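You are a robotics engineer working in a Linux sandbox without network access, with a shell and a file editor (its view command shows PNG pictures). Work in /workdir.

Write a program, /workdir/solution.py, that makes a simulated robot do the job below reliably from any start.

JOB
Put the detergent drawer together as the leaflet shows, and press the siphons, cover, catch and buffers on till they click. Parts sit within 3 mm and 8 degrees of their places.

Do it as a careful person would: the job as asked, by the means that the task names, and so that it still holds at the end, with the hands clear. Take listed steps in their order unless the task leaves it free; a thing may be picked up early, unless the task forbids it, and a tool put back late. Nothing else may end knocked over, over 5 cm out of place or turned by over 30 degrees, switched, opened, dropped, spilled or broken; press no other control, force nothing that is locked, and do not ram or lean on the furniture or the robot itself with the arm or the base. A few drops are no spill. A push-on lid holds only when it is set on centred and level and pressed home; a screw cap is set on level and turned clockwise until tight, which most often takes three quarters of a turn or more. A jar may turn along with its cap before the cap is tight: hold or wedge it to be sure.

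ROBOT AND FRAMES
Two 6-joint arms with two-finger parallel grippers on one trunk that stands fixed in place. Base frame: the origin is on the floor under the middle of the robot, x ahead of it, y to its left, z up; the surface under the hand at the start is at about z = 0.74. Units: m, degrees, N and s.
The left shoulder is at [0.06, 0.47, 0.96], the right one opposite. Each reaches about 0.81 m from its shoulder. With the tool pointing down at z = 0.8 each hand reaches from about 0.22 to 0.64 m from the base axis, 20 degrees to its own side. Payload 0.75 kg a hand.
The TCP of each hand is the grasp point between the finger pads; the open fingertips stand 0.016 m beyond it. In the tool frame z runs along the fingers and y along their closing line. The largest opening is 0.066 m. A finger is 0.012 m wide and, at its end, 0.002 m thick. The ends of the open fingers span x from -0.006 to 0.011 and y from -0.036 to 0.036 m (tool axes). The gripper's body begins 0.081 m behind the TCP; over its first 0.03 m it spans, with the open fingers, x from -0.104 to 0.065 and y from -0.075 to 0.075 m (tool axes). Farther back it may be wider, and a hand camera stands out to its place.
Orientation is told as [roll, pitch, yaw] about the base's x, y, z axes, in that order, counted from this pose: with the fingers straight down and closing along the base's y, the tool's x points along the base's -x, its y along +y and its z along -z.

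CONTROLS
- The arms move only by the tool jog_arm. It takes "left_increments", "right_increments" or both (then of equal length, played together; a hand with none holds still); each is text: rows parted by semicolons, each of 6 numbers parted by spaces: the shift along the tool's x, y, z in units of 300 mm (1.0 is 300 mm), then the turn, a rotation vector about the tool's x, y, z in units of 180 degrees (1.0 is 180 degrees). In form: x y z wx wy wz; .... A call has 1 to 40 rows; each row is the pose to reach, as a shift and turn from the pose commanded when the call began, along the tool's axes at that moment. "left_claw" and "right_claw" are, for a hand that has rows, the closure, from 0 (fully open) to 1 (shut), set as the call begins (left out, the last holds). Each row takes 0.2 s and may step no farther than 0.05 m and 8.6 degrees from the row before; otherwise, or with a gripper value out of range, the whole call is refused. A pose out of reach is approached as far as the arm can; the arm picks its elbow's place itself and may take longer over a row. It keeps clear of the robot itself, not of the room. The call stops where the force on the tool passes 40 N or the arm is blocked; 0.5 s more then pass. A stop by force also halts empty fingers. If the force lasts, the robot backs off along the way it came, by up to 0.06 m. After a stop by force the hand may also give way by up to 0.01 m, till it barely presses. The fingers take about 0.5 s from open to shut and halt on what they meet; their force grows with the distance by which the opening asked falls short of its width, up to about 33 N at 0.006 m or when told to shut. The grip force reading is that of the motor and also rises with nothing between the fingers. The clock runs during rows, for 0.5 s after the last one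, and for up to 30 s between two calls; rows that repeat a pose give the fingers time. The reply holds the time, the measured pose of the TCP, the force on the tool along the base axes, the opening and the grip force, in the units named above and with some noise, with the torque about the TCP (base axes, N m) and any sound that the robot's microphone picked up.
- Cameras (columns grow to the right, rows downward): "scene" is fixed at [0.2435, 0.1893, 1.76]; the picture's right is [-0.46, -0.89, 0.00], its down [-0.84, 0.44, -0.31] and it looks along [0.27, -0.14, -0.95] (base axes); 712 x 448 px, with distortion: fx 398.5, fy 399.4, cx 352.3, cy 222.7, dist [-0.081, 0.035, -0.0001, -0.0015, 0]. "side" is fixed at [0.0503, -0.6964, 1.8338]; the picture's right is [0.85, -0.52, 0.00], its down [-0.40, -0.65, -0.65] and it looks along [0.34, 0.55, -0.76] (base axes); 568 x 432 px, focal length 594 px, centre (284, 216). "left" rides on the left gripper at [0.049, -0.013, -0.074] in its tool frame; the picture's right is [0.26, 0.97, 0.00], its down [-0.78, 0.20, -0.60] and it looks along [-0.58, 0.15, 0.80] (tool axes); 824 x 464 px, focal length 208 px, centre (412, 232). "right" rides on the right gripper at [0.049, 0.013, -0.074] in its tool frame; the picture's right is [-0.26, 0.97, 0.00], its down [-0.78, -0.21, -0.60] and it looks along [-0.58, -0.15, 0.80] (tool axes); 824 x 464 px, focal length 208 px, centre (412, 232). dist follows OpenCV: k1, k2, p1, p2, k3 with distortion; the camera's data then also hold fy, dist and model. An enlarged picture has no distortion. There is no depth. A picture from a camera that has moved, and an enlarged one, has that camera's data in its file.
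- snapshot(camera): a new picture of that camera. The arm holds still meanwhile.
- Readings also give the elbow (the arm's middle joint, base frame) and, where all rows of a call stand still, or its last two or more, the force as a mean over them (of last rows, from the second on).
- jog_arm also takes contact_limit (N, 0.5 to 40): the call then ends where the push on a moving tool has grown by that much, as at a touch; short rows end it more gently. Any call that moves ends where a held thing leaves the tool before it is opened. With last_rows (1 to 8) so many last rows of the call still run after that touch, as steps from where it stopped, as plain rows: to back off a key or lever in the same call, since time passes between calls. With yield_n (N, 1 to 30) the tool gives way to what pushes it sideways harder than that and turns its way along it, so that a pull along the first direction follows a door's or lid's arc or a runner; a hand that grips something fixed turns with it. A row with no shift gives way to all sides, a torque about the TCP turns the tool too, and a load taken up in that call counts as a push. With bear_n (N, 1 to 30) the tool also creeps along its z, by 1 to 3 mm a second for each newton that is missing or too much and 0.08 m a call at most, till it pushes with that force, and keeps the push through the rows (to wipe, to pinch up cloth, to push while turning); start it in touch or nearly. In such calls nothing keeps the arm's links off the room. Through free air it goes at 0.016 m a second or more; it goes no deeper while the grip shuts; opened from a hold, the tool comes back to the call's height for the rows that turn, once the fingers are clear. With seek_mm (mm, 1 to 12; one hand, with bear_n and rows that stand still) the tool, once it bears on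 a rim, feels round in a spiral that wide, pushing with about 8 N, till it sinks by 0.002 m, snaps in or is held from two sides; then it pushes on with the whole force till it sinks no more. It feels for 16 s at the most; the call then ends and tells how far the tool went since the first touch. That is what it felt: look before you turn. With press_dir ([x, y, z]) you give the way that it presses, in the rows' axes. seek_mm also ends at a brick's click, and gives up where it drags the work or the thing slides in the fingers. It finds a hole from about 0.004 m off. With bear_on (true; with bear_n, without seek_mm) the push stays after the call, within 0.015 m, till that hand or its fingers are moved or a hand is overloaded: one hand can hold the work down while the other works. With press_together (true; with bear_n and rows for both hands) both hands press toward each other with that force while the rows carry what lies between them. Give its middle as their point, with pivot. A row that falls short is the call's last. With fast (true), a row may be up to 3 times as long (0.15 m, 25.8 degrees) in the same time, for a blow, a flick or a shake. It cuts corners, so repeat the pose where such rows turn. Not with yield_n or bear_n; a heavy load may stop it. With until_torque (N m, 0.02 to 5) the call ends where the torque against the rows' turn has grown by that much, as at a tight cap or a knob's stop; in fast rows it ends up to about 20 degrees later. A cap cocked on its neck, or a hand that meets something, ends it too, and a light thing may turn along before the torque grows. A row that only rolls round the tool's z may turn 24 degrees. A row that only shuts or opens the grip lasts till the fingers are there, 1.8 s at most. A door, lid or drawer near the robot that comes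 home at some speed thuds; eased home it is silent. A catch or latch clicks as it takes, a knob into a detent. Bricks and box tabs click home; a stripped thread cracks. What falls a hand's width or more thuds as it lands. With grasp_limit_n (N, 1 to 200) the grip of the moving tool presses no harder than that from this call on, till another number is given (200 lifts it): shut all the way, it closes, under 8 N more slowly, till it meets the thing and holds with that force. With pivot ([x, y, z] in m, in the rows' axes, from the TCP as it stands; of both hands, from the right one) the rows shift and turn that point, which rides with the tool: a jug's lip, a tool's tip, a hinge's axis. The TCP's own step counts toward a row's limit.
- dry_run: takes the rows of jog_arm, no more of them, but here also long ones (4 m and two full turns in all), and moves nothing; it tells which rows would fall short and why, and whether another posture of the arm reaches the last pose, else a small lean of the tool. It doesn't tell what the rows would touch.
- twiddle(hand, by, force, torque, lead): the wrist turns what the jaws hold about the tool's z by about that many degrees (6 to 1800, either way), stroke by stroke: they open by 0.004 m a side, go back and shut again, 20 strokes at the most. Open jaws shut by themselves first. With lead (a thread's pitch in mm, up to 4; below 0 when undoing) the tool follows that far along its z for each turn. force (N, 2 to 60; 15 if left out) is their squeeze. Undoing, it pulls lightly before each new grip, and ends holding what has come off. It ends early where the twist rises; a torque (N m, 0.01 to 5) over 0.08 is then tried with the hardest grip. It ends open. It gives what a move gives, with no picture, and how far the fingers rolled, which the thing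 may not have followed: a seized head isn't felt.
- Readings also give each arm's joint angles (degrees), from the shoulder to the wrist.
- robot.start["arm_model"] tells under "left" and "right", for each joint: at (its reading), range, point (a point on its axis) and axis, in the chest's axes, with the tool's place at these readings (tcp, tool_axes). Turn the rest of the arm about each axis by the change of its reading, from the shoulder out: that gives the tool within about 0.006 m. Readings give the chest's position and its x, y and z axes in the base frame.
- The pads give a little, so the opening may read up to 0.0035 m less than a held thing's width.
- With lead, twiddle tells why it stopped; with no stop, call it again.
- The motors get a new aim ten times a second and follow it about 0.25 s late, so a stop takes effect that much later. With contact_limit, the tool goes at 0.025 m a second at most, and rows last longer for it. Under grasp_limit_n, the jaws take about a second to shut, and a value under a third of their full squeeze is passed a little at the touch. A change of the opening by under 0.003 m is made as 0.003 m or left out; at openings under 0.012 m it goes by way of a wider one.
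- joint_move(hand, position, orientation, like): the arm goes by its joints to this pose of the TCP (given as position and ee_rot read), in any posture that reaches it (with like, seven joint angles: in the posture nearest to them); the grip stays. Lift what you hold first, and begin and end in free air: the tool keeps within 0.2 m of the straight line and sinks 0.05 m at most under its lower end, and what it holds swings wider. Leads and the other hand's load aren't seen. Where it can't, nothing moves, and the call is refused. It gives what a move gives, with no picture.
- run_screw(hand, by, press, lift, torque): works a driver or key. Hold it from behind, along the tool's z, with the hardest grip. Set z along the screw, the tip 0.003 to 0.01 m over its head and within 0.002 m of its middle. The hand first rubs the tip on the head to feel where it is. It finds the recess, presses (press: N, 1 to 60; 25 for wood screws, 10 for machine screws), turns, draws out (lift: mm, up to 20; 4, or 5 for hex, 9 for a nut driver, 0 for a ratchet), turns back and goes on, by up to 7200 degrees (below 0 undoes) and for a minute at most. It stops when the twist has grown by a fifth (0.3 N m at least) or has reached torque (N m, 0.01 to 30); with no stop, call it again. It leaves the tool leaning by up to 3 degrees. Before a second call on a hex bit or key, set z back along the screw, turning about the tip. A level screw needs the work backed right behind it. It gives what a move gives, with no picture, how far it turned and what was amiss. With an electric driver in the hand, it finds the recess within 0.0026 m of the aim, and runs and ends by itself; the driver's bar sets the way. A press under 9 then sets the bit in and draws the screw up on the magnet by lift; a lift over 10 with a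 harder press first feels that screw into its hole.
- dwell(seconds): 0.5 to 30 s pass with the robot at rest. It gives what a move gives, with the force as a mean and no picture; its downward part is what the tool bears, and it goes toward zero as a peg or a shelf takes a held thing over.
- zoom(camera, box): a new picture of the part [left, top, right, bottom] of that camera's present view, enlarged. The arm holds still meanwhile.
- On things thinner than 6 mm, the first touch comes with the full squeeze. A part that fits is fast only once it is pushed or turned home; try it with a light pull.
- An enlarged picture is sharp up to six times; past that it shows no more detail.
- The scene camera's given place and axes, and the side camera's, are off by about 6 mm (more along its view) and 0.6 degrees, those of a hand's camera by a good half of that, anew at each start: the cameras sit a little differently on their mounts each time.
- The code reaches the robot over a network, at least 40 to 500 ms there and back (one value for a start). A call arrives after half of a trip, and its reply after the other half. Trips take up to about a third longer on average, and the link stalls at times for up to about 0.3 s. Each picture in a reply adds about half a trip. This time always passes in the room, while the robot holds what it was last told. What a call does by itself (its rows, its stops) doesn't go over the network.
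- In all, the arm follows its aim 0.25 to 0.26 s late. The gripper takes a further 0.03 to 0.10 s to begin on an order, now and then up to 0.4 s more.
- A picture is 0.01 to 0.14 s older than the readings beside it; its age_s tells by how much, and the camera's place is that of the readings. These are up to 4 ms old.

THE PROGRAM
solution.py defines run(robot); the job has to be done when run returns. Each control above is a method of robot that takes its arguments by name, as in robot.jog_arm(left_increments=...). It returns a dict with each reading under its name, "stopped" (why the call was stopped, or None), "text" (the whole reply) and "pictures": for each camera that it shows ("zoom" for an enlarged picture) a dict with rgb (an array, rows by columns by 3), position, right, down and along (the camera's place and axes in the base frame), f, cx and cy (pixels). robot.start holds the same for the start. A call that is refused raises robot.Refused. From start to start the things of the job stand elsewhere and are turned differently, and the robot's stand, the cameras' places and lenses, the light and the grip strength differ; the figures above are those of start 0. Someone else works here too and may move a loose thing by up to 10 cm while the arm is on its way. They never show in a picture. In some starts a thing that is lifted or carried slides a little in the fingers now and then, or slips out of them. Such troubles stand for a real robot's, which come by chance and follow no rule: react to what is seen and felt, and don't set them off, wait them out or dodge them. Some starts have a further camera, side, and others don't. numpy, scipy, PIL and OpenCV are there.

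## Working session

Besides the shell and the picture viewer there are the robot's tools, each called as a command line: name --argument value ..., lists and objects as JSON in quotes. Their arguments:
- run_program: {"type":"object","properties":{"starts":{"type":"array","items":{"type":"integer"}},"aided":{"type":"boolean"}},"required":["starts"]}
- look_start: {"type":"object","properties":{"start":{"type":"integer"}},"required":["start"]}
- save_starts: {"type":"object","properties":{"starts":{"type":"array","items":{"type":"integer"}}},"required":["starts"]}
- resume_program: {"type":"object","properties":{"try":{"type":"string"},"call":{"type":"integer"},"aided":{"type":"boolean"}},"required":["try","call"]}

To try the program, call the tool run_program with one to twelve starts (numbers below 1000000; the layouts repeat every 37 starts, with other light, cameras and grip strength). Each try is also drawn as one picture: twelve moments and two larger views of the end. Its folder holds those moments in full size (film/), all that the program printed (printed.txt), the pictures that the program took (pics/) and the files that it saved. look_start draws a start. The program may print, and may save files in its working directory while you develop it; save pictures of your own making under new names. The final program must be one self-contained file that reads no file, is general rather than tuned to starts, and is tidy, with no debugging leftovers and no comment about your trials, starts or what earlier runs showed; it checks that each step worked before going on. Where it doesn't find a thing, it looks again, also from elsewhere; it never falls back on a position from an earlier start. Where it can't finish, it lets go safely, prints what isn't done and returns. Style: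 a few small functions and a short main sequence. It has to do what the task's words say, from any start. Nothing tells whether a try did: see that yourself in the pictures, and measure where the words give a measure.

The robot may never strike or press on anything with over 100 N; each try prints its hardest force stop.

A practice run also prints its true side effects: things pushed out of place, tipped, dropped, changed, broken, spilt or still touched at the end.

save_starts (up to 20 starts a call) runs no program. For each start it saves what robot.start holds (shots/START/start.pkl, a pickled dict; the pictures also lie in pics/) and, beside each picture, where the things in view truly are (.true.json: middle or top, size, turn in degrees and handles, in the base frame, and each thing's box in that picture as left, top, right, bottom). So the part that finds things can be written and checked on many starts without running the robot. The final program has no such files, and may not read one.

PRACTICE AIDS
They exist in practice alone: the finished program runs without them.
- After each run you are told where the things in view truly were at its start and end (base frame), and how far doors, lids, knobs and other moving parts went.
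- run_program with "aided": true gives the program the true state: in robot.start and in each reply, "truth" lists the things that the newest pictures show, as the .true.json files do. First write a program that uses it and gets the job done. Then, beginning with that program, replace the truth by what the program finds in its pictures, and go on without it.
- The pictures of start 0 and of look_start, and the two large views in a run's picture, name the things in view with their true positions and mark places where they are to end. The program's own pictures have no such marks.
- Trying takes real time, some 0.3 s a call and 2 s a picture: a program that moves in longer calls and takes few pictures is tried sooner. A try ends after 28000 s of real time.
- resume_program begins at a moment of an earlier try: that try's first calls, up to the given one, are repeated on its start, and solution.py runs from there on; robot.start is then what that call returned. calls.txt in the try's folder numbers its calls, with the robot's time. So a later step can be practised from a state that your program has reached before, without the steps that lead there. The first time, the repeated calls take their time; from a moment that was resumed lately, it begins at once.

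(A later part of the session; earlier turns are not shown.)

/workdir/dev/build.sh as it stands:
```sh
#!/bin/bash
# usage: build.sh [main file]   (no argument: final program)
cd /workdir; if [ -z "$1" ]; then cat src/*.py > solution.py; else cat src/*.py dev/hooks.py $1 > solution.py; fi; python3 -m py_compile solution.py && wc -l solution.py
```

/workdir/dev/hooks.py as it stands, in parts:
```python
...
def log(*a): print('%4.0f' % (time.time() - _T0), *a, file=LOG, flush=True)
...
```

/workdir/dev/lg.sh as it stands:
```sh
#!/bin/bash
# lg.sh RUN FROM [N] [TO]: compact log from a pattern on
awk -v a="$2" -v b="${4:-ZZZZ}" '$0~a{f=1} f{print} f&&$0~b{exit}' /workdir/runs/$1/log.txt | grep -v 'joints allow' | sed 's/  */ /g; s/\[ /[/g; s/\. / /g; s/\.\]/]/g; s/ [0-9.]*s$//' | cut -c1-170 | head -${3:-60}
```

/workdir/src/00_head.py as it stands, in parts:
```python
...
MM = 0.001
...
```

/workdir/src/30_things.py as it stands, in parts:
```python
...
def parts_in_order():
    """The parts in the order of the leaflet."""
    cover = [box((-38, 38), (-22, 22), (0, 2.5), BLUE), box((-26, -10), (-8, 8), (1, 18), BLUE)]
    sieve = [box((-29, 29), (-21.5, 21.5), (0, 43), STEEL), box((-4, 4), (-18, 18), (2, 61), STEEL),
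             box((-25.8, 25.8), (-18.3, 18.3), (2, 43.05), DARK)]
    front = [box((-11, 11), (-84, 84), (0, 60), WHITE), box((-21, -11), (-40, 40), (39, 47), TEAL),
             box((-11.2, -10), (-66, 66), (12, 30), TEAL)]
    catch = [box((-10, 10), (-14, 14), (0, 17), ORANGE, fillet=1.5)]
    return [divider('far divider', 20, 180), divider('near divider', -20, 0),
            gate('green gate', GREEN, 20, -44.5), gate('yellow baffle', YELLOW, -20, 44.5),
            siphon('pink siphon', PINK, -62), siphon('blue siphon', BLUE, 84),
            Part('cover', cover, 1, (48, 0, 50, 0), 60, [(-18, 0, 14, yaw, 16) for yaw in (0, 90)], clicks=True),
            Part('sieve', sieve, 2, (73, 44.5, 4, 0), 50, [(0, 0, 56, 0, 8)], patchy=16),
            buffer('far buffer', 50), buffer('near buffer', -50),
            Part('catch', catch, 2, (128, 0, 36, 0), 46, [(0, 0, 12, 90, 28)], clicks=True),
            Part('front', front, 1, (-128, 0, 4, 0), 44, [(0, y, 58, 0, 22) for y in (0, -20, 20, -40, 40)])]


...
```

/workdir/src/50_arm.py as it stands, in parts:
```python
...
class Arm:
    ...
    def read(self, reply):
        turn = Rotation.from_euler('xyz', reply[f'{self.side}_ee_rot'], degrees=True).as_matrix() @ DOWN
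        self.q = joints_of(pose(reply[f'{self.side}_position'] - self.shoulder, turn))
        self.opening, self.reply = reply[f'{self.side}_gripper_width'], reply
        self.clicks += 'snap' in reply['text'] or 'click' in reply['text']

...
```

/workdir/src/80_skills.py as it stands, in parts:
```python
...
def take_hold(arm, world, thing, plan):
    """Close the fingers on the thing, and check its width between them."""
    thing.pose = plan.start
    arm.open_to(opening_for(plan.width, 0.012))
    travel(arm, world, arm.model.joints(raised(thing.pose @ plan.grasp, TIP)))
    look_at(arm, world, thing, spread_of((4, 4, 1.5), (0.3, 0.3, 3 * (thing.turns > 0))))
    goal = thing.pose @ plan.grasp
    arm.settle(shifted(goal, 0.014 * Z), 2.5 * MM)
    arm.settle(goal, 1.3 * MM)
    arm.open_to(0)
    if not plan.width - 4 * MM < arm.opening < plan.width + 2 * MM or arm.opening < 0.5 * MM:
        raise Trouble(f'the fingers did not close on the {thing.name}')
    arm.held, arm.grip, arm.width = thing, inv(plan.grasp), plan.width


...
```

```bash
cd /workdir && dev/lg.sh 026_start4 "PLAN blue" 150
```

```text
 476 PLAN blue siphon right cost 0.0 lean 0 [0 2.5 43 ] 0.016
 484 move r 16 q [19 43 68 1 69 0] err [1 1.4 -1 ] dq [0.11 0.17 -0.12 -0.02 -0.32 0.38] 
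 484 fit 13 fit s0.48 n23 [1 -0 -1.2] [0.1 0.1 0 ]
 485 fit 14 fit s0.48 n23 [0 0 -0.1] [0 0 0]
 486 move r 4 q [19 47 69 1 64 0] err [-0.7 1.1 -0.9] dq [0.18 -0.13 0.44 -0.13 -0.55 0.44] 
 487 move r 2 q [19 48 69 1 62 0] err [-1.5 0.8 -1.9] dq [0.18 0.08 0.24 -0.11 -0.17 0.41] 
 488 move r 1 q [19 48 69 1 62 0] err [0.7 0.8 0.5] dq [0.02 0.11 -0.32 0.11 0.17 0.16] 
 491 move r 5 q [19 46 68 1 64 0] err [-0.1 0.3 0.5] dq [0.07 -0.11 0.11 -0.13 -0.1 0.15] F [4.1, 1.5, -6.2]
 494 move r 6 q [19 41 65 1 72 0] err [1.1 0.3 1.4] dq [0 0.17 -0.59 -0.04 0.44 0.12] 
 495 fit 15 fit s0.41 n47 [-0.5 -0.7 -1.4] [-0.7 1.1 0.2]
 501 move r 12 q [41 27 91 -0 59 12] err [0.4 1.2 1.8] dq [0.06 0.07 -0.53 0.04 0.54 0.13] 
 502 fit 16 fit s0.76 n325 [0.2 -0.2 0.7] [-0.1 -0.3 -0 ]
 502 fit 17 fit s0.76 n325 [0 0 0] [-0 -0 0]
 506 move r 3 q [42 29 93 -1 55 13] err [-0.1 0.8 -0.6] dq [-0 0.18 -0.19 0.23 0.08 -0.08] 
 508 fit 18 fit s0.32 n58 [0.1 0 -0.3] [-0.1 0.1 0.1]
 508 fit 19 fit s0.73 n338 [0.3 0 -0 ] [0.1 -0.1 -0 ]
 508 fit 20 fit s0.73 n342 [0 0 -0] [0 -0 -0]
 510 move r 1 q [42 30 93 -1 53 13] err [-0.3 0.2 -0.3] dq [0.04 0.04 -0 0.01 -0 0.09] 
 513 move r 2 q [42 31 94 -1 52 13] err [0.1 0.6 0.5] dq [0.08 0.05 -0.2 -0.09 0.21 0.08] F [0.8, 1.5, 3.8]
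 513 tap [-0.42 0.35 -6.5 -0.04 -0.08 0.06]
 513 fit 21 fit s0.31 n56 [0 -0.1 0.1] [-0.1 -0.1 -0 ]
 513 ends -6.439202068807284 -6.3864798441044535
 517 move r 3 q [42 33 94 -1 50 13] err [0.6 0.2 -0.6] dq [0 0.16 -0.17 -0.1 0.02 -0.05] F [0.7, 0.7, 4.7]
 517 lowered [-0.17 0.97 11.41 -0.02 -0.27 0.14]
 518 fit 22 fit s0.33 n57 [-1.5 -0.8 1.1] [-0.8 1.1 1.2]
 518 final 12.344295130266186 12.747555913427485
 524 move r 5 q [42 29 92 -1 55 13] err [-0.5 1.7 0.9] dq [0.18 -0.07 -0.07 0.04 -0.07 -0.2 ] 
 527 fit 23 fit s0.74 n343 [-0.5 -0.2 -0.4] [-0 0.1 -0.1]
 527 fit 24 fit s0.74 n343 [-0 -0 -0] [-0 0 0]
 529 move r 2 q [42 31 94 -1 51 13] err [0.9 -0.7 -1.7] dq [-0.11 0.21 0 -0.08 -0.21 -0.09] 
 530 move r 1 q [42 31 94 -1 51 13] err [-2.1 0.3 -0.2] dq [0.26 -0.02 0.07 -0.15 0.27 0.21] 
 530 move r 1 q [42 31 94 -1 51 13] err [-0 0.9 0 ] dq [0.15 -0.05 0.11 -0.18 -0.34 0.13] 
 532 move r 3 q [42 33 94 -1 49 13] err [0.6 1.1 5.4] dq [-0.02 -0.61 -0.14 0.2 0.4 0.18] F [-2.5, -2.9, 15.0]
 533 push 6 0 [-4.6, -3.1, 12.6] [408.57 -163.09 789.04]
 537 TEXT ['heard: snap']
 537 push 10 1 [-3.3, -1.8, 15.1] [408.37 -163.08 788.15]
 540 pressed [-0.04 0.46 2.47]
 542 move r 3 q [42 29 93 -1 54 13] err [0.7 1.8 0.8] dq [0.1 0.1 -0.35 0.01 0.05 0.23] 
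 542 CHECKPOINT blue siphon call 271
 542 PLAN cover right cost 1.2 lean 0 [-20.5 0 22 ] 0.016
 551 move r 16 q [14 50 55 1 75 -78] err [-0.3 -0.2 0.1] dq [-0.07 -0.08 0.13 0.16 -0.02 -0 ] 
 552 fit 25 fit s0.64 n61 [0.2 0.3 0.8] [0.1 -0.2 0 ]
 552 fit 26 fit s0.64 n61 [0 0 0] [0 -0 -0]
 554 move r 5 q [14 54 57 1 67 -78] err [-1.4 -0.5 -0.5] dq [0.04 0.09 -0.06 -0.15 0.44 0.11] 
 555 move r 2 q [14 56 57 1 66 -78] err [-0.4 -0.8 1.1] dq [-0.05 -0.38 0.56 -0.06 -0.34 -0.02] 
 560 move r 5 q [14 54 58 1 67 -78] err [-0.6 -0.1 -1.7] dq [-0.01 0.19 -0.02 0.04 0.04 -0.1 ] F [4.7, 1.7, -7.5]
 563 move r 6 q [14 49 55 1 75 -78] err [-0.2 -0 -1.1] dq [0.01 0.12 -0.01 -0.01 0 -0 ] 
 564 fit 27 fit s0.56 n69 [0.1 0.8 -2 ] [0.3 -1.5 0.3]
 569 move r 15 q [46 36 78 0 65 -44] err [1.1 -0.2 0.1] dq [-0.07 0.08 -0.16 -0.08 0.04 -0.26] 
 570 fit 28 fit s0.72 n204 [-0.3 0.6 0 ] [-0.1 0.2 -0.1]
 570 fit 29 fit s0.72 n202 [0 0 0] [0 -0 0]
 572 move r 1 q [46 37 78 0 64 -43] err [0.1 -0.2 -0.1] dq [-0.06 0.17 -0.29 0.11 0.39 0 ] 
 574 fit 30 fit s0.40 n90 [-0 0 0.3] [0.1 -0.1 -0 ]
 574 fit 31 fit s0.73 n207 [0.1 -0.2 0 ] [-0 0.3 0 ]
 574 fit 32 fit s0.73 n208 [-0 -0 0] [0 0 0]
 577 move r 1 q [46 38 78 0 64 -44] err [-1.5 -1.1 -2.2] dq [0.08 0.24 0.04 -0.11 0.3 0.32] 
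 579 move r 1 q [46 38 78 0 64 -44] err [-0.6 -0 -1.1] dq [0.06 0.07 0.12 -0.04 -0.1 0.28] 
 581 move r 2 q [46 39 78 0 62 -44] err [0.3 0.8 5.9] dq [0.05 -0.71 0.06 -0.05 0.17 0.16] F [-7.2, -6.1, 11.4]
 581 tap [-0.93 0.59 -1.19 0.36 0.32 -0.09]
 584 move r 2 q [46 37 77 0 65 -44] err [0.7 1.7 0.2] dq [0.1 0.18 -0.38 -0.05 0 0.02] F [1.2, 1.5, -6.8]
 585 fit 33 fit s0.42 n94 [-0 -0.1 0.1] [-0.4 -0 -0.1]
 585 fit 34 fit s0.73 n202 [-0.3 0.1 -0 ] [0 0.1 -0 ]
 585 fit 35 fit s0.72 n200 [-0 -0 -0] [-0 0 0]
 587 move r 1 q [46 38 78 1 64 -44] err [-0.7 1.4 0.1] dq [0.22 -0 -0.02 -0.15 -0.1 0.24] 
 588 move r 1 q [46 38 78 1 64 -44] err [-0.2 1.4 1.5] dq [0.06 0.02 -0.37 0.17 0.36 -0.15] 
 591 move r 2 q [46 39 78 1 62 -44] err [1.6 1.5 5.6] dq [-0.04 -0.35 -0.56 0.09 0.56 0.17] F [-2.7, -1.5, 13.0]
 591 tap [-1.67 1.68 -1.5 0.18 0.31 -0.26]
 592 move r 2 q [46 37 78 1 64 -44] err [-0.6 0.3 -0.7] dq [0.19 0.13 -0.08 -0.3 0.11 0.08] F [1.0, 0.0, -6.3]
 594 fit 36 fit s0.40 n93 [-0.1 -0.3 0.5] [-1.3 -0.1 -0.2]
 594 fit 37 fit s0.73 n208 [0 -0.1 0.1] [-0 -0 -0]
 594 fit 38 fit s0.73 n208 [-0 -0 0] [0 0 0]
 596 move r 1 q [45 37 79 2 62 -45] err [1.1 0.3 2 ] dq [-0.09 -0.08 -0.27 0.07 0.21 -0.14] 
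 597 move r 1 q [45 37 79 2 62 -45] err [0 0.6 -0.1] dq [0.11 -0.04 0.09 -0.16 -0.27 0.06] 
 599 move r 2 q [45 39 79 2 61 -45] err [0.2 0.9 5.9] dq [0.05 -0.72 0.08 -0 0.14 -0.07] F [-2.2, -2.6, 11.6]
 599 tap [-2.27 0.87 -1.22 0.34 0.37 0.12]
 600 move r 2 q [45 37 79 2 63 -45] err [1.2 1.1 2.4] dq [0.05 -0.23 -0.09 -0.18 -0.19 0.32] F [7.2, 6.4, -5.6]
 602 fit 39 fit s0.43 n99 [0 -0.1 0.1] [-0.3 -0 -0 ]
 602 fit 40 fit s0.73 n202 [0.4 0 -0.2] [0 -0.1 0 ]
 603 fit 41 fit s0.73 n201 [0 0 0] [0 -0 -0]
 604 move r 1 q [45 37 80 2 62 -46] err [-1.3 0.6 -0.9] dq [0.16 0.02 0.16 -0.01 -0.14 -0.1 ] 
 607 move r 2 q [45 38 80 2 60 -46] err [-0.6 1.6 5.8] dq [0.22 -0.62 -0.09 -0.11 0.37 0.42] F [0.2, 0.8, 13.3]
 607 tap [-0.43 -0.79 -1.25 0.28 0.18 -0.14]
 609 move r 2 q [45 37 79 2 63 -46] err [0.1 -0.5 0.3] dq [-0.04 -0.25 0.4 -0.02 -0.41 0.12] F [1.5, 1.6, -8.0]
 611 fit 42 fit s0.42 n98 [-0 -0.2 0.5] [-1.2 -0 -0.1]
 611 fit 43 fit s0.72 n203 [-0.3 0.1 0.1] [0 -0 -0]
 611 fit 44 fit s0.72 n202 [0 0 0] [0 -0 -0]
 613 move r 1 q [45 36 81 3 60 -46] err [-1.9 -1.8 -2.7] dq [-0.05 -0.11 0.78 0.2 -0.49 -0 ] 
 614 move r 1 q [45 36 81 3 60 -46] err [-0.8 -0.5 -0.9] dq [0.13 -0.05 0.28 -0.29 -0.19 0.05] 
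 617 move r 2 q [45 38 81 3 59 -47] err [-0.5 0 6.2] dq [0.06 -0.83 0.2 -0.06 0.31 0.08] F [-1.1, -0.8, 12.3]
 617 tap [-0.45 -1.46 -0.86 0.24 0.2 0.01]
 619 move r 1 q [45 36 80 3 61 -46] err [-1 -0.8 1.1] dq [0.01 -0.48 0.64 0.03 -0.39 -0.02] F [2.2, 1.2, -6.7]
 621 fit 45 fit s0.43 n99 [-0 -0.1 0.1] [-0.3 0 0 ]
 621 fit 46 fit s0.72 n203 [0 -0.1 0.3] [-0.1 0.2 0 ]
 621 fit 47 fit s0.73 n204 [-0 0 0] [0 -0 0]
 623 move r 1 q [45 37 80 3 60 -47] err [0.3 -1.6 1 ] dq [-0.11 -0.32 0.36 -0.12 -0.12 -0.06] 
 624 move r 1 q [45 37 80 3 60 -47] err [-0.9 -0.1 0.3] dq [0.14 -0.16 0.24 -0.21 -0.1 0.13] 
 626 move r 2 q [45 38 81 4 59 -47] err [0.5 0.9 5.1] dq [-0.02 -0.57 -0.03 0.13 0.17 -0.19] F [1.0, 1.8, 12.9]
 626 tap [-0.69 2.02 -2.04 0.22 0.39 0.1 ]
 628 move r 2 q [45 36 80 3 61 -47] err [-0.7 0.8 -1 ] dq [0.2 -0.07 0.34 -0.21 -0.58 0.18] F [0.5, 1.0, -6.6]
 630 fit 48 fit s0.39 n104 [0 -0.4 0.3] [-2.3 -0.2 -0.2]
 630 fit 49 fit s0.72 n198 [0.2 -0.1 -0.1] [0 -0.1 -0.1]
 630 fit 50 fit s0.73 n199 [-0 0 -0] [-0 -0 0]
 633 move r 1 q [44 36 82 6 58 -49] err [-0.3 -0.2 -0.7] dq [0.07 0.04 0.07 -0.18 -0.06 0.08] 
 635 move r 2 q [44 37 82 6 56 -49] err [0.6 1.6 5.3] dq [0.05 -0.48 -0.24 0.08 0.29 -0.12] F [0.5, 1.6, 12.9]
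 635 tap [-4.21 1.45 -1.89 0.24 0.36 0.15]
 638 move r 2 q [44 35 82 6 59 -49] err [1.2 1.6 1.3] dq [0.04 -0.15 0.03 0.01 -0.53 0.18] F [9.8, 10.2, -5.2]
 640 fit 51 fit s0.43 n108 [0 -0.5 0.5] [-1.5 0.1 -0.1]
 640 fit 52 fit s0.73 n197 [0.1 0.6 0.2] [0 -0.1 0 ]
 640 fit 53 fit s0.73 n197 [-0 0 0] [0 -0 0]
 642 move r 1 q [44 34 85 7 56 -50] err [0.4 0.9 0.8] dq [0.01 0.08 -0.32 0.07 0.25 0.35] 
 644 move r 2 q [43 36 85 7 54 -51] err [0.5 1.4 5.2] dq [0.06 -0.31 -0.57 -0 0.84 0.1 ] F [-5.1, -4.3, 11.0]
 644 tap [1 -0.02 -1.85 -0.01 0.06 0.04]
 646 move r 2 q [44 34 84 7 57 -50] err [2.2 3 4.2] dq [0.14 -0.06 -0.78 -0.24 0.28 0.33] F [4.9, 4.7, -6.9]
 648 fit 54 fit s0.43 n110 [-0 -0.4 0.8] [-1.4 -0.1 0 ]
 648 fit 55 fit s0.73 n189 [0.1 -0.1 -0 ] [-0.1 -0.2 -0 ]
 648 fit 56 fit s0.73 n190 [0 0 -0] [-0 -0 -0]
 650 move r 1 q [44 34 85 8 54 -51] err [-1.1 -0.2 0.8] dq [0.06 -0.12 0.03 0.02 0.3 -0.11] 
 651 move r 2 q [44 35 85 8 53 -51] err [0.4 1.5 5.3] dq [0.05 -0.45 -0.31 0.09 0.46 0.09] F [0.3, -0.1, 12.3]
 651 tap [-3.21 -0.35 -1.82 0.12 0.29 -0.05]
 653 move r 2 q [43 34 85 8 55 -51] err [0.1 0.1 0.4] dq [0.06 -0.15 0.18 -0.14 -0.28 0.26] F [2.2, 1.7, -7.9]
 655 fit 57 fit s0.42 n109 [-0 -0.3 0.5] [-1 -0 0]
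 655 fit 58 fit s0.73 n200 [0.1 -0.1 -0.1] [0 -0 0]
 655 fit 59 fit s0.73 n200 [-0 -0 -0] [0 -0 0]
 657 move r 1 q [43 34 86 9 53 -52] err [0.1 -1.9 -1.7] dq [-0.11 0.01 0.33 -0.14 -0.22 0.08] 
 659 move r 1 q [43 34 86 9 53 -52] err [0.4 -0.5 -0.5] dq [-0.15 0.06 0.02 0.25 -0.02 -0.45] 
 661 move r 2 q [43 35 87 9 52 -53] err [1.9 0.8 5.6] dq [-0.08 -0.53 -0.24 -0.05 0.25 0.1 ] F [2.7, 0.6, 14.0]
 661 tap [0.62 3.11 -1.58 0.37 0.34 -0.12]
 663 move r 2 q [43 33 86 9 54 -52] err [0.1 1.9 0.6] dq [0.22 0.16 -0.43 -0.25 0.19 0.56] F [0.8, 0.8, -8.0]
 665 fit 60 fit s0.42 n109 [-0 -0.4 0.7] [-1.8 0.1 0.1]
 665 fit 61 fit s0.75 n202 [0.1 0.3 -0.2] [-0 0 -0.1]
 665 fit 62 fit s0.75 n201 [0 -0 0] [0 -0 -0]
 667 move r 1 q [42 34 87 11 52 -54] err [0.5 0.5 -1.9] dq [-0.02 0.26 -0.04 0.13 -0.29 -0.27] 
 669 move r 2 q [42 35 87 11 50 -54] err [1.1 1.6 5.7] dq [0.04 -0.58 -0.13 -0.01 0.1 0.11] F [-2.3, -2.0, 13.3]
 669 tap [-2.72 2.93 -1.55 0.41 0.42 -0.06]
 671 move r 2 q [43 33 87 11 52 -54] err [0.8 1.6 2.5] dq [0.09 -0.21 -0.14 -0.02 -0.13 0.12] F [8.9, 8.6, -5.2]
 673 fit 63 fit s0.42 n112 [-0 -0.3 0.5] [-1.5 0.1 -0.1]
 673 fit 64 fit s0.74 n205 [-0.1 -0.1 -0.1] [0 0 0.1]
 674 fit 65 fit s0.74 n204 [-0 -0 0] [0 -0 0]
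 676 move r 1 q [42 32 89 13 50 -56] err [-0.3 0.7 1.2] dq [0.16 -0.05 -0.22 -0.31 0.29 0.5 ] 
 679 move r 2 q [42 34 90 13 48 -56] err [0.2 2.3 5.7] dq [0.07 -0.6 -0.07 0.36 0.07 0.12] F [0.5, 0.0, 12.6]
 679 tap [-1.59 -1.18 -1.47 0.2 0.63 -0.25]
 681 move r 2 q [42 32 88 13 51 -55] err [-0 1.1 0.3] dq [0.06 -0.09 0.16 0.18 -0.43 -0.15] F [1.3, 1.5, -7.2]
 681 Traceback (most recent call last):
 File "solution.py", line 1346, in run
 assemble(arms, world, part); checkpoint(part.name, robot, world, scene, arms)
 ~~~~~~~~^^^^^^^^^^^^^^^^^^^
 File "solution.py", line 1269, in assemble
 install(plan.arm, world, inv(world.drawer.pose) @ plan.end)
 ~~~~~~~^^^^^^^^^^^^^^^^^^^^^^^^^^^^^^^^^^^^^^^^^^^^^^^^^^^^
 File "solution.py", line 1229, in install
```

View /workdir/runs/026_start4/film.png

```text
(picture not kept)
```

```bash
cd /workdir && cat dev/mont.py; ls runs/026_start4/pics | head -40; python3 -c "
import sys; sys.path.insert(0,'dev')
import cv2, numpy as np
ims=[cv2.imread('runs/026_start4/f%03d_0.jpg'%i) for i in (25,27,30,31)]
ims=[cv2.resize(i,(712,449)) for i in ims]
cv2.imwrite('/tmp/a.png',np.vstack([np.hstack(ims[:2]),np.hstack(ims[2:])]))
"; find . -iname '*leaf*' | head
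```

```text
import cv2,numpy as np,sys
def mont(files,out,cols=2,size=None):
    ims=[cv2.imread(f) if isinstance(f,str) else f for f in files]
    if size: ims=[cv2.resize(i,(size,int(i.shape[0]*size/i.shape[1])),interpolation=cv2.INTER_AREA) for i in ims]
    H=max(i.shape[0] for i in ims); W=max(i.shape[1] for i in ims)
    rows=(len(ims)+cols-1)//cols
    M=np.zeros((rows*H,cols*W,3),np.uint8)
    for k,i in enumerate(ims):
        M[k//cols*H:k//cols*H+i.shape[0],k%cols*W:k%cols*W+i.shape[1]]=i
    cv2.imwrite(out,M)
if __name__=='__main__':
    a=sys.argv[1:]
    mont(a[3:],a[0],int(a[1]),int(a[2]) or None)
244_zoom.json
244_zoom.png
251_zoom.json
251_zoom.png
253_right.json
253_right.png
255_right.json
255_right.png
256_zoom.json
256_zoom.png
260_zoom.json
260_zoom.png
263_zoom.json
263_zoom.png
268_right.json
268_right.png
281_zoom.json
281_zoom.png
288_zoom.json
288_zoom.png
290_right.json
290_right.png
292_right.json
292_right.png
293_zoom.json
293_zoom.png
297_zoom.json
297_zoom.png
299_zoom.json
299_zoom.png
304_right.json
304_right.png
316_zoom.json
316_zoom.png
322_zoom.json
322_zoom.png
324_right.json
324_right.png
326_right.json
326_right.png
./v/leaf.png
./runs/004_start5/leaf2.png
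./runs/004_start5/leaf1.png
./runs/004_start5/leaf0.png
./runs/004_start5/leaf4.png
./runs/004_start5/leaf3.png
./runs/004_start5/leaf5.png
./runs/002_start0/leaf2.png
./runs/002_start0/leaf.png
./runs/002_start0/leaf1.png
```

View /tmp/a.png

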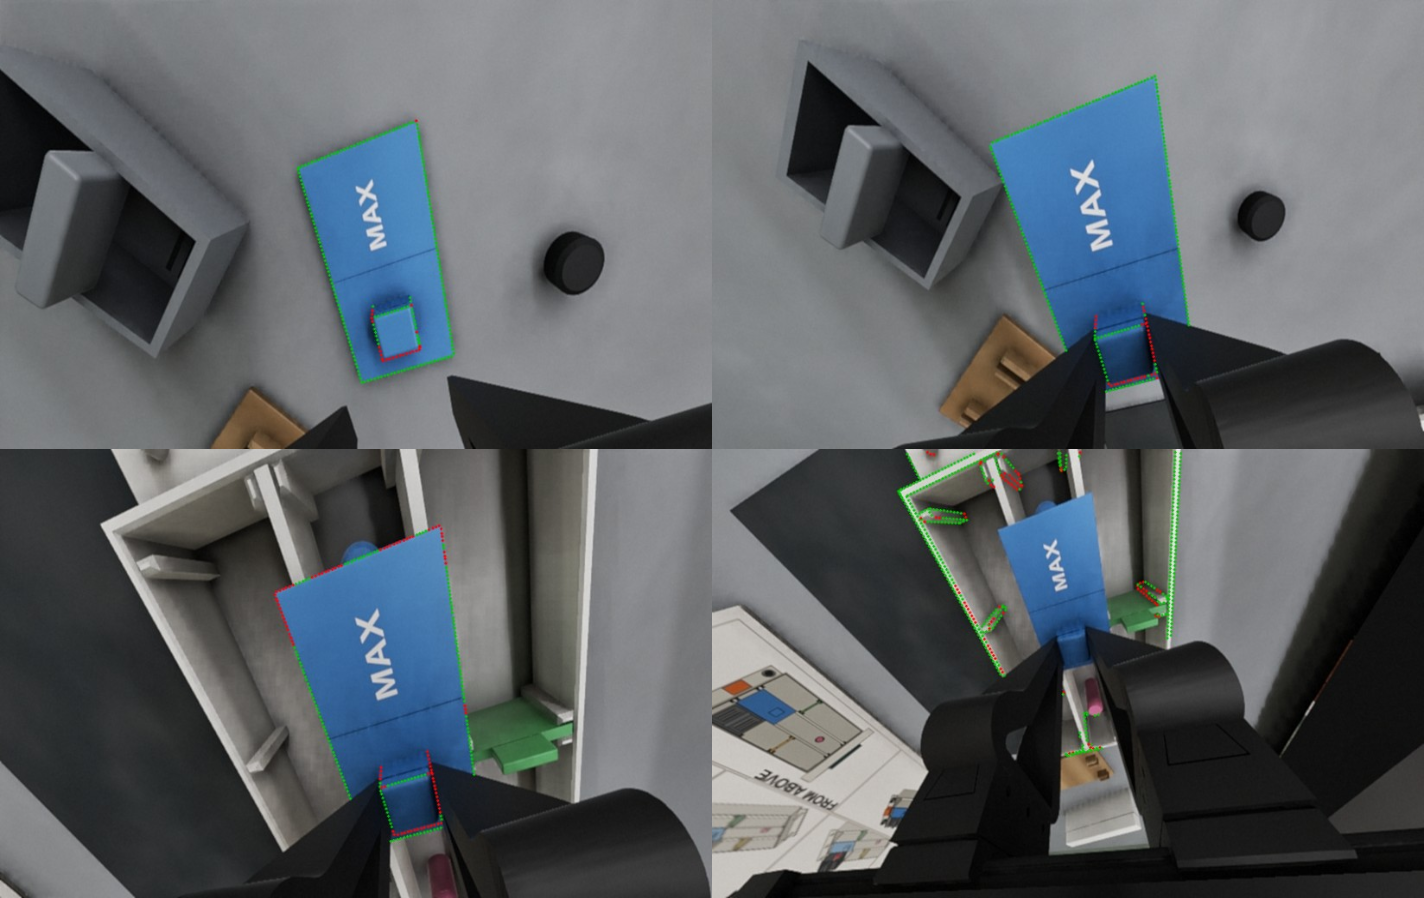

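View /workdir/v/leaf.png

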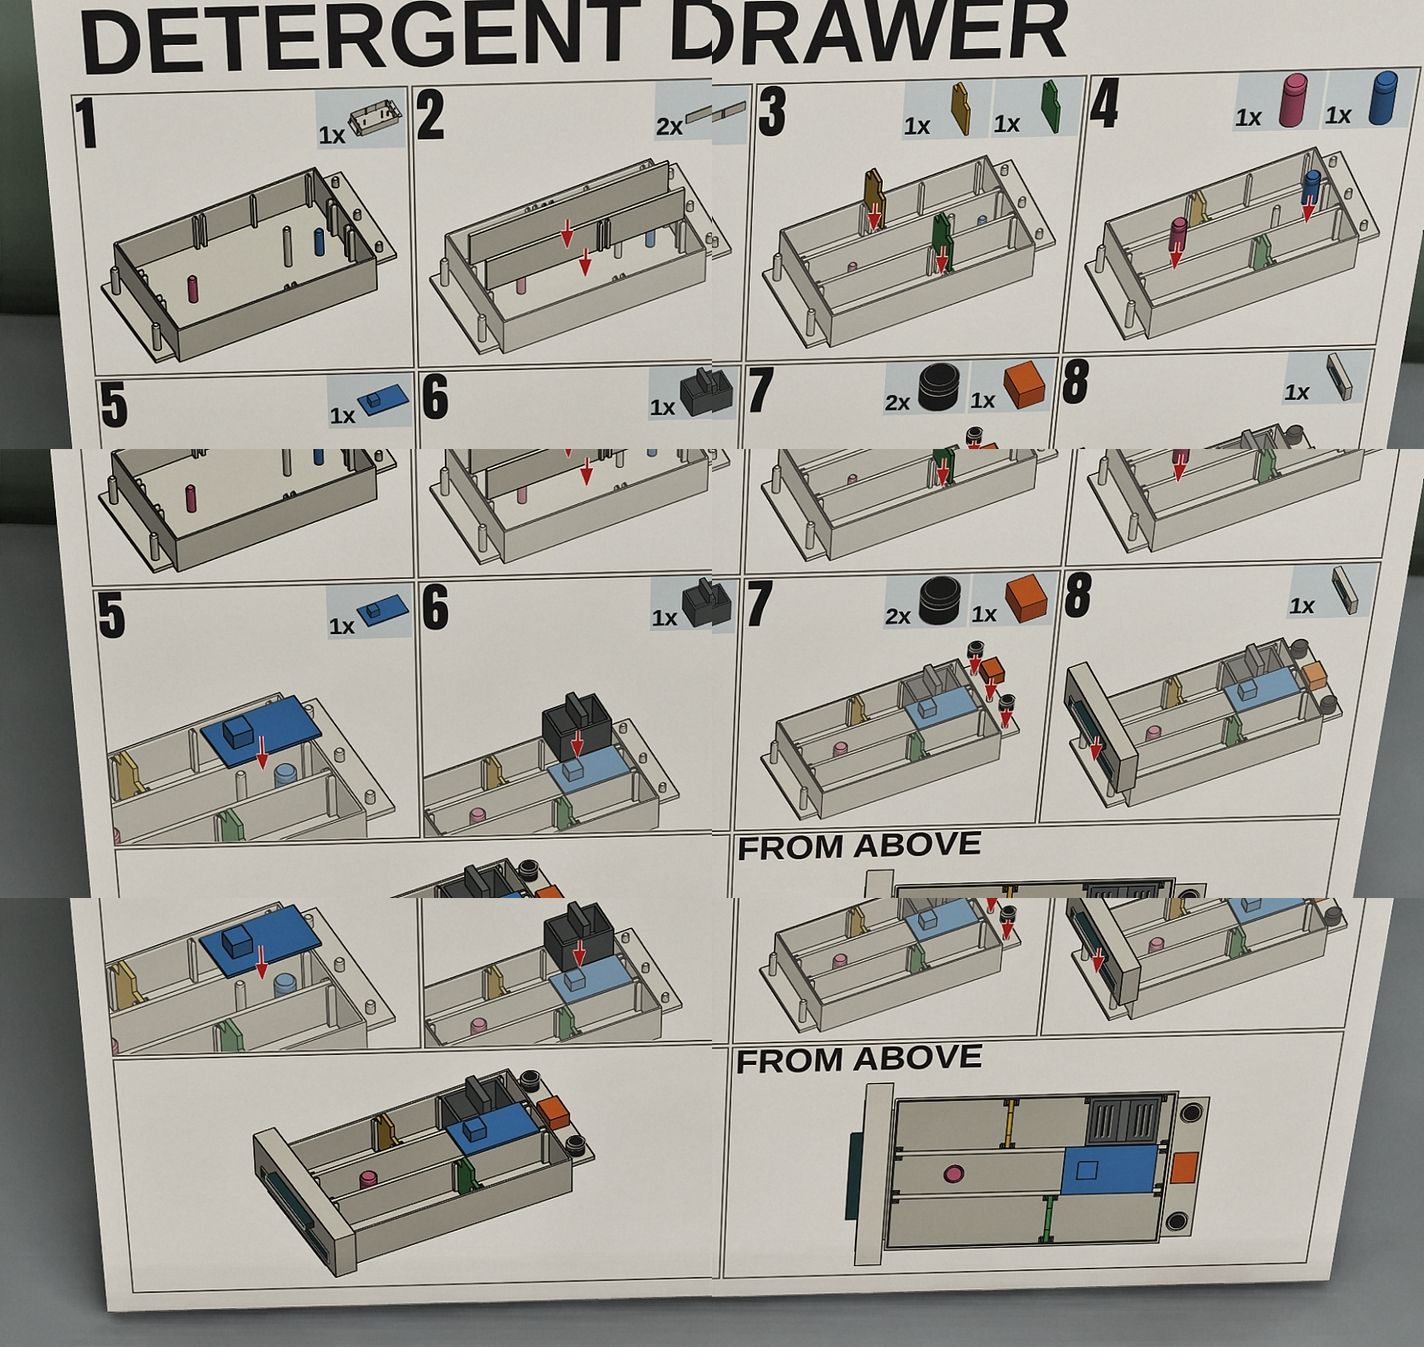

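```bash
cd /workdir && sed -i "s/Part('cover', cover, 1, (48, 0, 50, 0)/Part('cover', cover, 1, (66, 0, 50, 0)/" src/30_things.py && sed -i "s#^RESUME = .*#RESUME = '/workdir/runs/026_start4/cp_blue_siphon.pkl'#" dev/m2.py && dev/build.sh dev/m2.py
```

```text
1350 solution.py
```

resume_program --try "026_start4" --call 271

```text
start 4: the program ran to its end; ended at 533 s after 60 calls; force stops 0; side effects: sd buffer0 is still touched; picture: runs/027_start4/film.png
truly, at the start (base frame, m): long divider middle [0.507, 0.186, 0.768], turned 12.0 degrees; long divider middle [0.517, 0.139, 0.768], turned 12.0 degrees; liquid gate middle [0.683, -0.29, 0.776], turned -57.0 degrees; prewash baffle middle [0.723, -0.264, 0.776], turned -57.0 degrees; powder sieve middle [0.685, -0.394, 0.771], turned -56.0 degrees; drawer front middle [0.466, 0.298, 0.77], turned -68.0 degrees; blue siphon middle [0.558, -0.293, 0.76], turned -81.0 degrees; pink siphon middle [0.445, -0.36, 0.76], turned -113.0 degrees; softener cover middle [0.605, -0.353, 0.749], turned -89.0 degrees; rubber buffer middle [0.386, -0.262, 0.748], turned -120.0 degrees; rubber buffer middle [0.532, -0.339, 0.748], turned -112.0 degrees; release catch middle [0.43, -0.407, 0.749], turned -101.0 degrees; divider holder middle [0.512, 0.165, 0.748], turned -78.0 degrees; detergent drawer middle [0.55, -0.082, 0.773], turned -90.0 degrees; gate holder middle [0.703, -0.277, 0.748], turned -57.0 degrees
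truly, at the end (base frame, m): long divider middle [0.434, -0.082, 0.769], turned 89.0 degrees; long divider middle [0.389, -0.081, 0.768], turned -91.0 degrees; liquid gate middle [0.366, -0.101, 0.776], turned -1.0 degrees; prewash baffle middle [0.456, -0.063, 0.778], turned -1.0 degrees; powder sieve middle [0.454, -0.155, 0.778], turned -92.0 degrees; drawer front middle [0.466, 0.298, 0.77], turned -68.0 degrees; blue siphon middle [0.41, -0.166, 0.767], turned -71.0 degrees; pink siphon middle [0.413, -0.02, 0.767], turned -107.0 degrees; softener cover middle [0.409, -0.148, 0.801], turned -92.0 degrees; rubber buffer middle [0.387, -0.263, 0.748], turned -119.0 degrees; rubber buffer middle [0.532, -0.339, 0.748], turned -112.0 degrees; release catch middle [0.43, -0.407, 0.749], turned -101.0 degrees; detergent drawer middle [0.411, -0.083, 0.772], turned -91.0 degrees; gate holder middle [0.701, -0.278, 0.748], turned -57.0 degrees; divider holder middle [0.512, 0.166, 0.748], turned -77.0 degrees
TROUBLE the fingers did not close on the far buffer
real 257 ['far divider', 'near divider', 'green gate', 'yellow baffle', 'pink siphon', 'blue siphon', 'cover', 'sieve']
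```

```bash
cd /workdir && dev/lg.sh 027_start4 "PLAN cover" 150 Traceback | grep -v "fit.*\[-\?0 -\?0 -\?0\] \[-\?0 -\?0 -\?0\]"
```

```text
 128 PLAN cover right cost 0.2 lean 0 [-18 2.5 22 ] 0.016
 133 move r 14 q [14 50 53 1 76 11] err [-0.2 0.1 1 ] dq [0.02 -0.23 0.24 -0.03 -0.15 0.03] 
 133 fit 1 fit s0.70 n103 [0.4 -0.3 0.5] [-0.1 0.1 0.1]
 136 move r 6 q [14 56 55 1 69 11] err [-1.7 -1.3 -0.5] dq [-0.11 -0.57 1.24 0.07 -0.82 -0.17] 
 137 move r 2 q [14 57 55 1 67 11] err [-2.2 -1.8 -1.1] dq [-0.07 -0.35 0.93 -0.18 -0.37 -0.04] 
 138 move r 1 q [14 57 55 1 67 11] err [-1.4 -0.7 -1.2] dq [-0.04 -0.2 0.66 0.01 -0.38 0.01] 
 139 move r 1 q [14 57 55 1 67 11] err [-1.1 -0.6 -1.2] dq [-0.07 -0.14 0.53 0.12 -0.34 -0.06] 
 140 move r 1 q [14 57 55 1 67 11] err [-0.1 -0.1 0.3] dq [0.02 0.01 -0.09 -0.1 0.16 0.12] 
 145 move r 5 q [14 55 55 0 69 12] err [-0.1 0.2 -0.2] dq [0.02 0.1 -0.16 0.01 0.16 0.04] F [3.5, 0.6, -7.0]
 148 move r 6 q [14 50 52 0 77 12] err [1.4 0.4 1.2] dq [0.02 0.25 -0.71 -0.05 0.38 0.03] 
 149 fit 3 fit s0.47 n96 [0.5 0 -0.6] [-0.4 -1.5 0.2]
 156 move r 15 q [44 34 82 1 62 44] err [-2.8 0.4 -1.3] dq [0.26 0.02 0.25 0.01 0.07 0.48] 
 157 fit 4 fit s0.73 n300 [-0.3 -0.1 -0.2] [-0.2 0.4 0 ]
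 159 move r 1 q [44 35 83 1 62 44] err [-2.3 -0.2 -2.1] dq [0.18 0.27 -0.05 -0.02 0.43 0.44] 
 161 fit 6 fit s0.51 n169 [-0 -0 -0.1] [0.1 0.4 -0 ]
 161 fit 7 fit s0.71 n308 [0.5 -0.1 0.1] [-0 -0 -0]
 164 move r 1 q [44 35 83 0 60 44] err [-0.3 0.7 0 ] dq [0.05 0.09 -0.17 0.09 0.15 -0.04] 
 166 move r 2 q [44 36 84 0 59 44] err [-0.3 -0 -1 ] dq [0.08 0.13 -0.03 -0.15 0.03 0.08] F [1.1, 1.4, 3.4]
 166 tap [0.11 -0.33 -7.94 0 -0.18 0.07]
 167 fit 9 fit s0.42 n140 [-0 -0 0.1] [-0.1 -0.1 -0 ]
 167 ends -8.12190080427232 -7.6449690255697
 169 move r 1 q [44 37 84 0 58 44] err [0.2 0.4 2.8] dq [0.02 -0.29 -0.07 0 0.22 0.11] F [-7.9, -6.8, 10.0]
 169 lowered [-0.35 -0.08 0.77 0.2 -0.2 -0.07]
 172 push 6 0 [-4.1, -2.6, 13.8] [409.57 -144.84 792.79]
 175 push 10 0 [-2.3, -2.6, 16.6] [409.57 -144.83 792.7 ]
 177 TEXT ['heard: snap']
 177 push 14 1 [0.7, 0.3, 22.1] [409.54 -145.14 791.44]
 180 fit 10 fit s0.45 n142 [0.1 -0.1 0.4] [-0.5 -1.1 0 ]
 180 final -0.6651706393194303 0.8180142996887587
 186 move r 4 q [44 34 82 1 63 44] err [1 1.2 2.1] dq [0.08 -0.33 0.16 -0.18 -0.53 0.19] 
 186 CHECKPOINT cover call 300
 186 PLAN sieve right cost 2.4 lean -16 [0 -0.2 64.38] 0.008
 193 move r 17 q [4 56 43 9 66 -34] err [-0.3 -0.7 -1 ] dq [-0.08 -0.04 0.27 0.09 -0.19 -0.28] 
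 194 fit 11 fit s0.59 n174 [0.5 0.4 1.3] [0.1 -0.1 0.2]
 196 move r 2 q [4 58 44 10 64 -35] err [-1.9 -0.6 -5.9] dq [-0.05 0.42 0.23 0.04 -0.02 -0.29] 
 197 move r 1 q [4 58 44 10 64 -35] err [-0.2 -0.7 -0.5] dq [-0.04 0.02 0.05 -0.09 0.01 -0.23] 
 198 move r 2 q [4 59 45 10 62 -35] err [-1 -0.3 -0.5] dq [-0.02 -0.17 0.41 -0 -0.13 -0.2 ] 
 203 move r 5 q [4 57 44 10 64 -35] err [0.3 -1 0.8] dq [-0.04 -0.13 0.1 -0.2 -0.09 -0.2 ] F [4.5, 1.0, -7.1]
 206 move r 6 q [4 54 38 9 73 -34] err [-0.4 -0.2 2.1] dq [-0.03 -0.14 -0.14 0.02 0.32 0.12] 
 207 fit 13 fit s0.64 n188 [1.5 0.7 0.8] [-0 -0.7 -0.3]
 214 move r 16 q [43 26 89 -14 52 50] err [1.7 1 -0.1] dq [0 0.37 -0.59 -0.11 0.26 0.11] 
 216 fit 14 fit s0.71 n189 [-0.1 0.4 0.1] [-0 0.1 -0 ]
 218 move r 2 q [43 28 90 -15 50 52] err [-0.5 1.2 -3 ] dq [0.2 0.4 -0.04 -0.26 -0.2 0.58] 
 220 fit 16 fit s0.52 n213 [-0 0 0] [0 -0 0.1]
 220 fit 17 fit s0.69 n212 [-0.1 0.2 0.2] [0.2 0.1 0 ]
 223 move r 1 q [43 28 91 -15 49 52] err [-0.8 0.8 -2.3] dq [0.13 0.24 0.09 -0.06 -0.24 0.36] 
 224 move r 1 q [43 28 91 -15 49 52] err [-1 0.1 -0.8] dq [0.14 0.06 0.06 -0.15 0.09 0.3 ] 
 226 move r 2 q [43 29 91 -15 47 52] err [-0.1 0.7 -0.3] dq [0.12 0.32 -0.56 -0.03 0.71 0.5 ] F [-0.3, 1.0, 2.8]
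 226 tap [0.37 0.37 -7.27 0.23 0.27 -0.5 ]
 227 fit 19 fit s0.61 n204 [-0.6 0 -0.2] [-0 0.8 0 ]
 227 ends -7.951038501895963 -6.8874448497704135
 231 move r 7 q [43 34 92 -16 43 55] err [1.5 0 2.5] dq [-0.08 -0.11 -0.36 -0.02 0.42 -0.19] F [-1.5, -1.2, 10.0]
 231 lowered [0.35 -0.69 0.47 0.89 0.37 -0.43]
 234 fit 20 fit s0.63 n146 [-0.5 0.1 0.1] [0.1 0.5 0.1]
 234 final -0.21714352313522714 1.1009893183859478
 243 move r 4 q [43 31 90 -15 47 53] err [1.8 2.4 3 ] dq [0.02 0.08 -0.78 0.23 0.45 -0.05] 
 243 CHECKPOINT sieve call 325
 245 PLAN far buffer right cost 0.3 lean 0 [0 2.5 19.5] 0.018000000000000002
 251 move r 13 q [33 19 110 1 50 -8] err [0.5 0.5 1 ] dq [-0 0.04 -0.31 0.05 0.38 -0.26] 
 251 fit 21 fit s0.71 n56 [0.5 0.2 -0.3] [-0.1 0.1 0 ]
 251 fit 22 fit s0.71 n56 [0 0 -0.1] [-0 0 -0]
 253 move r 6 q [33 28 111 1 40 -7] err [-0.3 1.2 -0.5] dq [0.15 0.09 -0.03 0.06 -0.16 0.38] 
 254 move r 2 q [33 30 111 1 38 -7] err [-0.5 -0.5 -0.9] dq [-0.03 0.12 0.01 0.04 0.06 0.2 ] 
 257 Traceback (most recent call last):
```

```bash
cd /workdir && python3 - <<'E'
import re
p='src/80_skills.py'; s=open(p).read()
s=s.replace("""    if not plan.width - 4 * MM < arm.opening""","""    log('  opening', arm.opening * 1e3, 'of', plan.width * 1e3, arm.reply[arm.side + '_grip_force'])
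    if not 0.5 * plan.width - 2 * MM < arm.opening""")
open(p,'w').write(s)
E
sed -i "s#^RESUME = .*#RESUME = '/workdir/runs/027_start4/cp_sieve.pkl'#" dev/m2.py && dev/build.sh dev/m2.py
```

```text
1351 solution.py
```

resume_program --try "027_start4" --call 325

```text
start 4: the program ran to its end; ended at 699 s after 115 calls; force stops 0; side effects: none; picture: runs/028_start4/film.png
truly, at the start (base frame, m): long divider middle [0.507, 0.186, 0.768], turned 12.0 degrees; long divider middle [0.517, 0.139, 0.768], turned 12.0 degrees; liquid gate middle [0.683, -0.29, 0.776], turned -57.0 degrees; prewash baffle middle [0.723, -0.264, 0.776], turned -57.0 degrees; powder sieve middle [0.685, -0.394, 0.771], turned -56.0 degrees; drawer front middle [0.466, 0.298, 0.77], turned -68.0 degrees; blue siphon middle [0.558, -0.293, 0.76], turned -81.0 degrees; pink siphon middle [0.445, -0.36, 0.76], turned -113.0 degrees; softener cover middle [0.605, -0.353, 0.749], turned -89.0 degrees; rubber buffer middle [0.386, -0.262, 0.748], turned -120.0 degrees; rubber buffer middle [0.532, -0.339, 0.748], turned -112.0 degrees; release catch middle [0.43, -0.407, 0.749], turned -101.0 degrees; divider holder middle [0.512, 0.165, 0.748], turned -78.0 degrees; detergent drawer middle [0.55, -0.082, 0.773], turned -90.0 degrees; gate holder middle [0.703, -0.277, 0.748], turned -57.0 degrees
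truly, at the end (base frame, m): long divider middle [0.564, -0.079, 0.77], turned 89.0 degrees; long divider middle [0.519, -0.078, 0.77], turned -91.0 degrees; liquid gate middle [0.496, -0.098, 0.778], turned -1.0 degrees; prewash baffle middle [0.586, -0.06, 0.778], turned -1.0 degrees; powder sieve middle [0.584, -0.152, 0.778], turned -92.0 degrees; drawer front middle [0.545, 0.054, 0.778], turned -91.0 degrees; blue siphon middle [0.54, -0.162, 0.768], turned -71.0 degrees; pink siphon middle [0.543, -0.017, 0.768], turned -107.0 degrees; softener cover middle [0.54, -0.144, 0.802], turned -92.0 degrees; rubber buffer middle [0.589, -0.207, 0.787], turned -68.0 degrees; rubber buffer middle [0.489, -0.206, 0.787], turned -39.0 degrees; release catch middle [0.539, -0.206, 0.788], turned -91.0 degrees
real 355 ['far divider', 'near divider', 'green gate', 'yellow baffle', 'pink siphon', 'blue siphon', 'cover', 'sieve', 'far buffer', 'near buffer', 'catch', 'front']
```

```bash
cd /workdir && dev/lg.sh 028_start4 "PLAN far buf" 250 Traceback | grep -v "fit.*\[-\?0 -\?0 -\?0\] \[-\?0 -\?0 -\?0\]" | grep -v "move.*\] *$"
```

```text
 104 PLAN far buffer right cost 0.3 lean 0 [0 2.5 19.5] 0.018000000000000002
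 110 fit 1 fit s0.70 n54 [0.6 0.2 -0.5] [-0.1 0.2 0 ]
 110 fit 2 fit s0.70 n54 [0 0 -0.1] [-0 0 -0]
 116 opening 14.1 of 18.000000000000004 33.2
 123 fit 3 fit s0.38 n41 [0.6 0.4 -0.4] [-1.1 1.8 0.5]
 131 fit 4 fit s0.70 n178 [0.3 0.1 0.3] [0.2 -0.1 0.3]
 131 fit 5 fit s0.69 n172 [-0 0 0.1] [0 0 0]
 135 fit 6 fit s0.39 n51 [-0 -0 0.2] [0.1 -0.1 -0.8]
 136 fit 7 fit s0.72 n169 [-0 0.1 0.2] [0.1 -0 0 ]
 140 tap [0.56 0.75 -3.79 0.04 -0.2 0.14]
 141 fit 9 fit s0.44 n55 [-0.1 0.1 -0.1] [0 0.6 0.2]
 141 ends -3.9800146189598524 -3.8574130479068733
 144 lowered [1.78 1.63 -0.26 0.26 -0 0.31]
 146 push 6 0 [-4.0, -1.4, 7.7] [460.92 -206.12 778.39]
 150 TEXT ['heard: snap']
 150 push 10 1 [-0.2, 1.2, 13.9] [460.96 -206.05 777.3 ]
 153 fit 10 fit s0.32 n31 [-0 1.4 -0.3] [1.8 0.9 0 ]
 153 final -2.779268768609746 -2.164205567271621
 161 CHECKPOINT far buffer call 351
 163 PLAN near buffer right cost 0.2 lean 0 [0 -2.5 19.5] 0.018000000000000002
 169 fit 11 fit s0.73 n57 [0.7 0 -0.4] [0 0.2 -0 ]
 169 fit 12 fit s0.73 n58 [0 0 -0.1] [0 0 -0]
 174 opening 14.5 of 18.000000000000004 33.4
 181 fit 13 fit s0.39 n52 [-0 0 -0.6] [-0.2 2 0.3]
 188 fit 14 fit s0.69 n122 [0.5 -1.1 -0.1] [-0.5 0.1 0.3]
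 192 fit 16 fit s0.40 n54 [-0.2 -0.1 0.1] [-0 0.8 -1.6]
 193 fit 17 fit s0.67 n98 [0.2 0.4 -0.2] [0.2 -0.1 -0 ]
 197 tap [-0.39 -1.33 -7.42 -0.13 0 0.16]
 198 fit 19 fit s0.48 n85 [0 -1.2 2.8] [1 -0.8 0.1]
 198 ends -4.885244324613866 -4.443947514520615
 201 lowered [-0.53 -0.36 1.35 -1.15 0.91 0.35]
 203 TEXT ['heard: snap']
 203 push 6 1 [-1.0, 0.8, 9.7] [361 -206.42 777.54]
 206 fit 20 fit s0.46 n75 [-0 -0.2 -0.1] [-1.9 0.8 -0.2]
 206 final 0.2899435789424555 0.5243033860850168
 211 CHECKPOINT near buffer call 375
 211 PLAN catch right cost 0.7 lean 0 [2.5 0 20 ] 0.028
 215 fit 21 fit s0.62 n60 [0.6 -0.9 -0.5] [-0.4 0.2 0.4]
 215 fit 22 fit s0.62 n61 [0 0 -0.1] [-0.1 0 0 ]
 219 opening 27.099999999999998 of 28.0 32.6
 226 fit 23 fit s0.55 n132 [-0.1 -0.7 -0.6] [-3.4 0.6 -0.1]
 233 fit 24 fit s0.70 n158 [0.6 -0.4 -0 ] [-0.1 -0.2 0.1]
 237 fit 26 fit s0.54 n130 [-0.1 -0.1 0.1] [-0.3 0.1 0.2]
 237 fit 27 fit s0.68 n133 [-0.3 0.3 -0.2] [0.1 0.3 0.1]
 241 tap [0.02 -0.23 -7.14 0.14 -0.02 -0.16]
 242 fit 29 fit s0.38 n93 [0.1 0.3 -0.2] [1 -0.2 -0.3]
 242 ends -7.515694742334171 -7.197651714866473
 244 lowered [0.53 -0.14 0.26 0.05 -1 -0.43]
 247 TEXT ['heard: snap']
 247 push 6 1 [-1.4, -0.7, 11.4] [411.49 -207.1 777.61]
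 250 fit 30 fit s0.42 n103 [-0 -0.6 0.1] [-2.7 0 -0.1]
 250 final -0.8363173386807949 -0.11024170603894645
 256 CHECKPOINT catch call 399
 262 fit 31 fit s0.74 n366 [-0.4 0.1 0.1] [-0.2 0.1 0.1]
 267 opening 2.5 of 2.6000000000000005 33.1
 290 fit 33 measure drawer s0.83 n525 [-0.8 0.2 -0.1] [0 0.6 -0.3]
 291 fit 34 measure drawer s0.64 n385 [-1.2 1.2 1.7] [0.3 -0.4 -0.2]
 291 PLAN front left cost 4.2 lean -20 [-0 -20.39 66.37] 0.022
 299 fit 35 fit s0.85 n346 [1.5 1.6 0.3] [-0.2 -0 0 ]
 299 fit 36 fit s0.85 n347 [0.1 0 -0 ] [-0 0 0]
 303 opening 21.2 of 22.0 32.8
 308 fit 37 fit s0.77 n222 [-0.4 -0.6 -0.3] [-0.4 -0.3 0.5]
 316 fit 38 fit s0.74 n184 [0.2 0.7 -1.9] [0.2 -0.2 -0.1]
 316 fit 39 fit s0.73 n180 [0.1 -0 -0.1] [-0 -0 -0]
 320 fit 40 fit s0.72 n156 [-0.7 -0.3 0.1] [-0.3 0.7 0.2]
 320 fit 41 fit s0.77 n198 [0 -0.4 -0.3] [-0.2 -0.1 0.1]
 320 fit 42 fit s0.76 n195 [0 -0.1 -0.1] [-0 -0 -0]
 327 tap [1.54 -0.15 -7.07 0.07 -0.31 -0.14]
 329 fit 43 fit s0.71 n154 [-1.5 -0.5 0.8] [-0.3 0.7 0.2]
 329 ends -7.252946494780393 -5.288431396891821
 334 lowered [1.67 -0.55 2.3 -0.33 -0.78 0.45]
 338 fit 44 fit s0.77 n174 [1.4 0.2 -1.1] [-0.1 -0.5 -0.3]
 339 final -0.3651330526198602 1.941391683700434
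 345 CHECKPOINT front call 438
```

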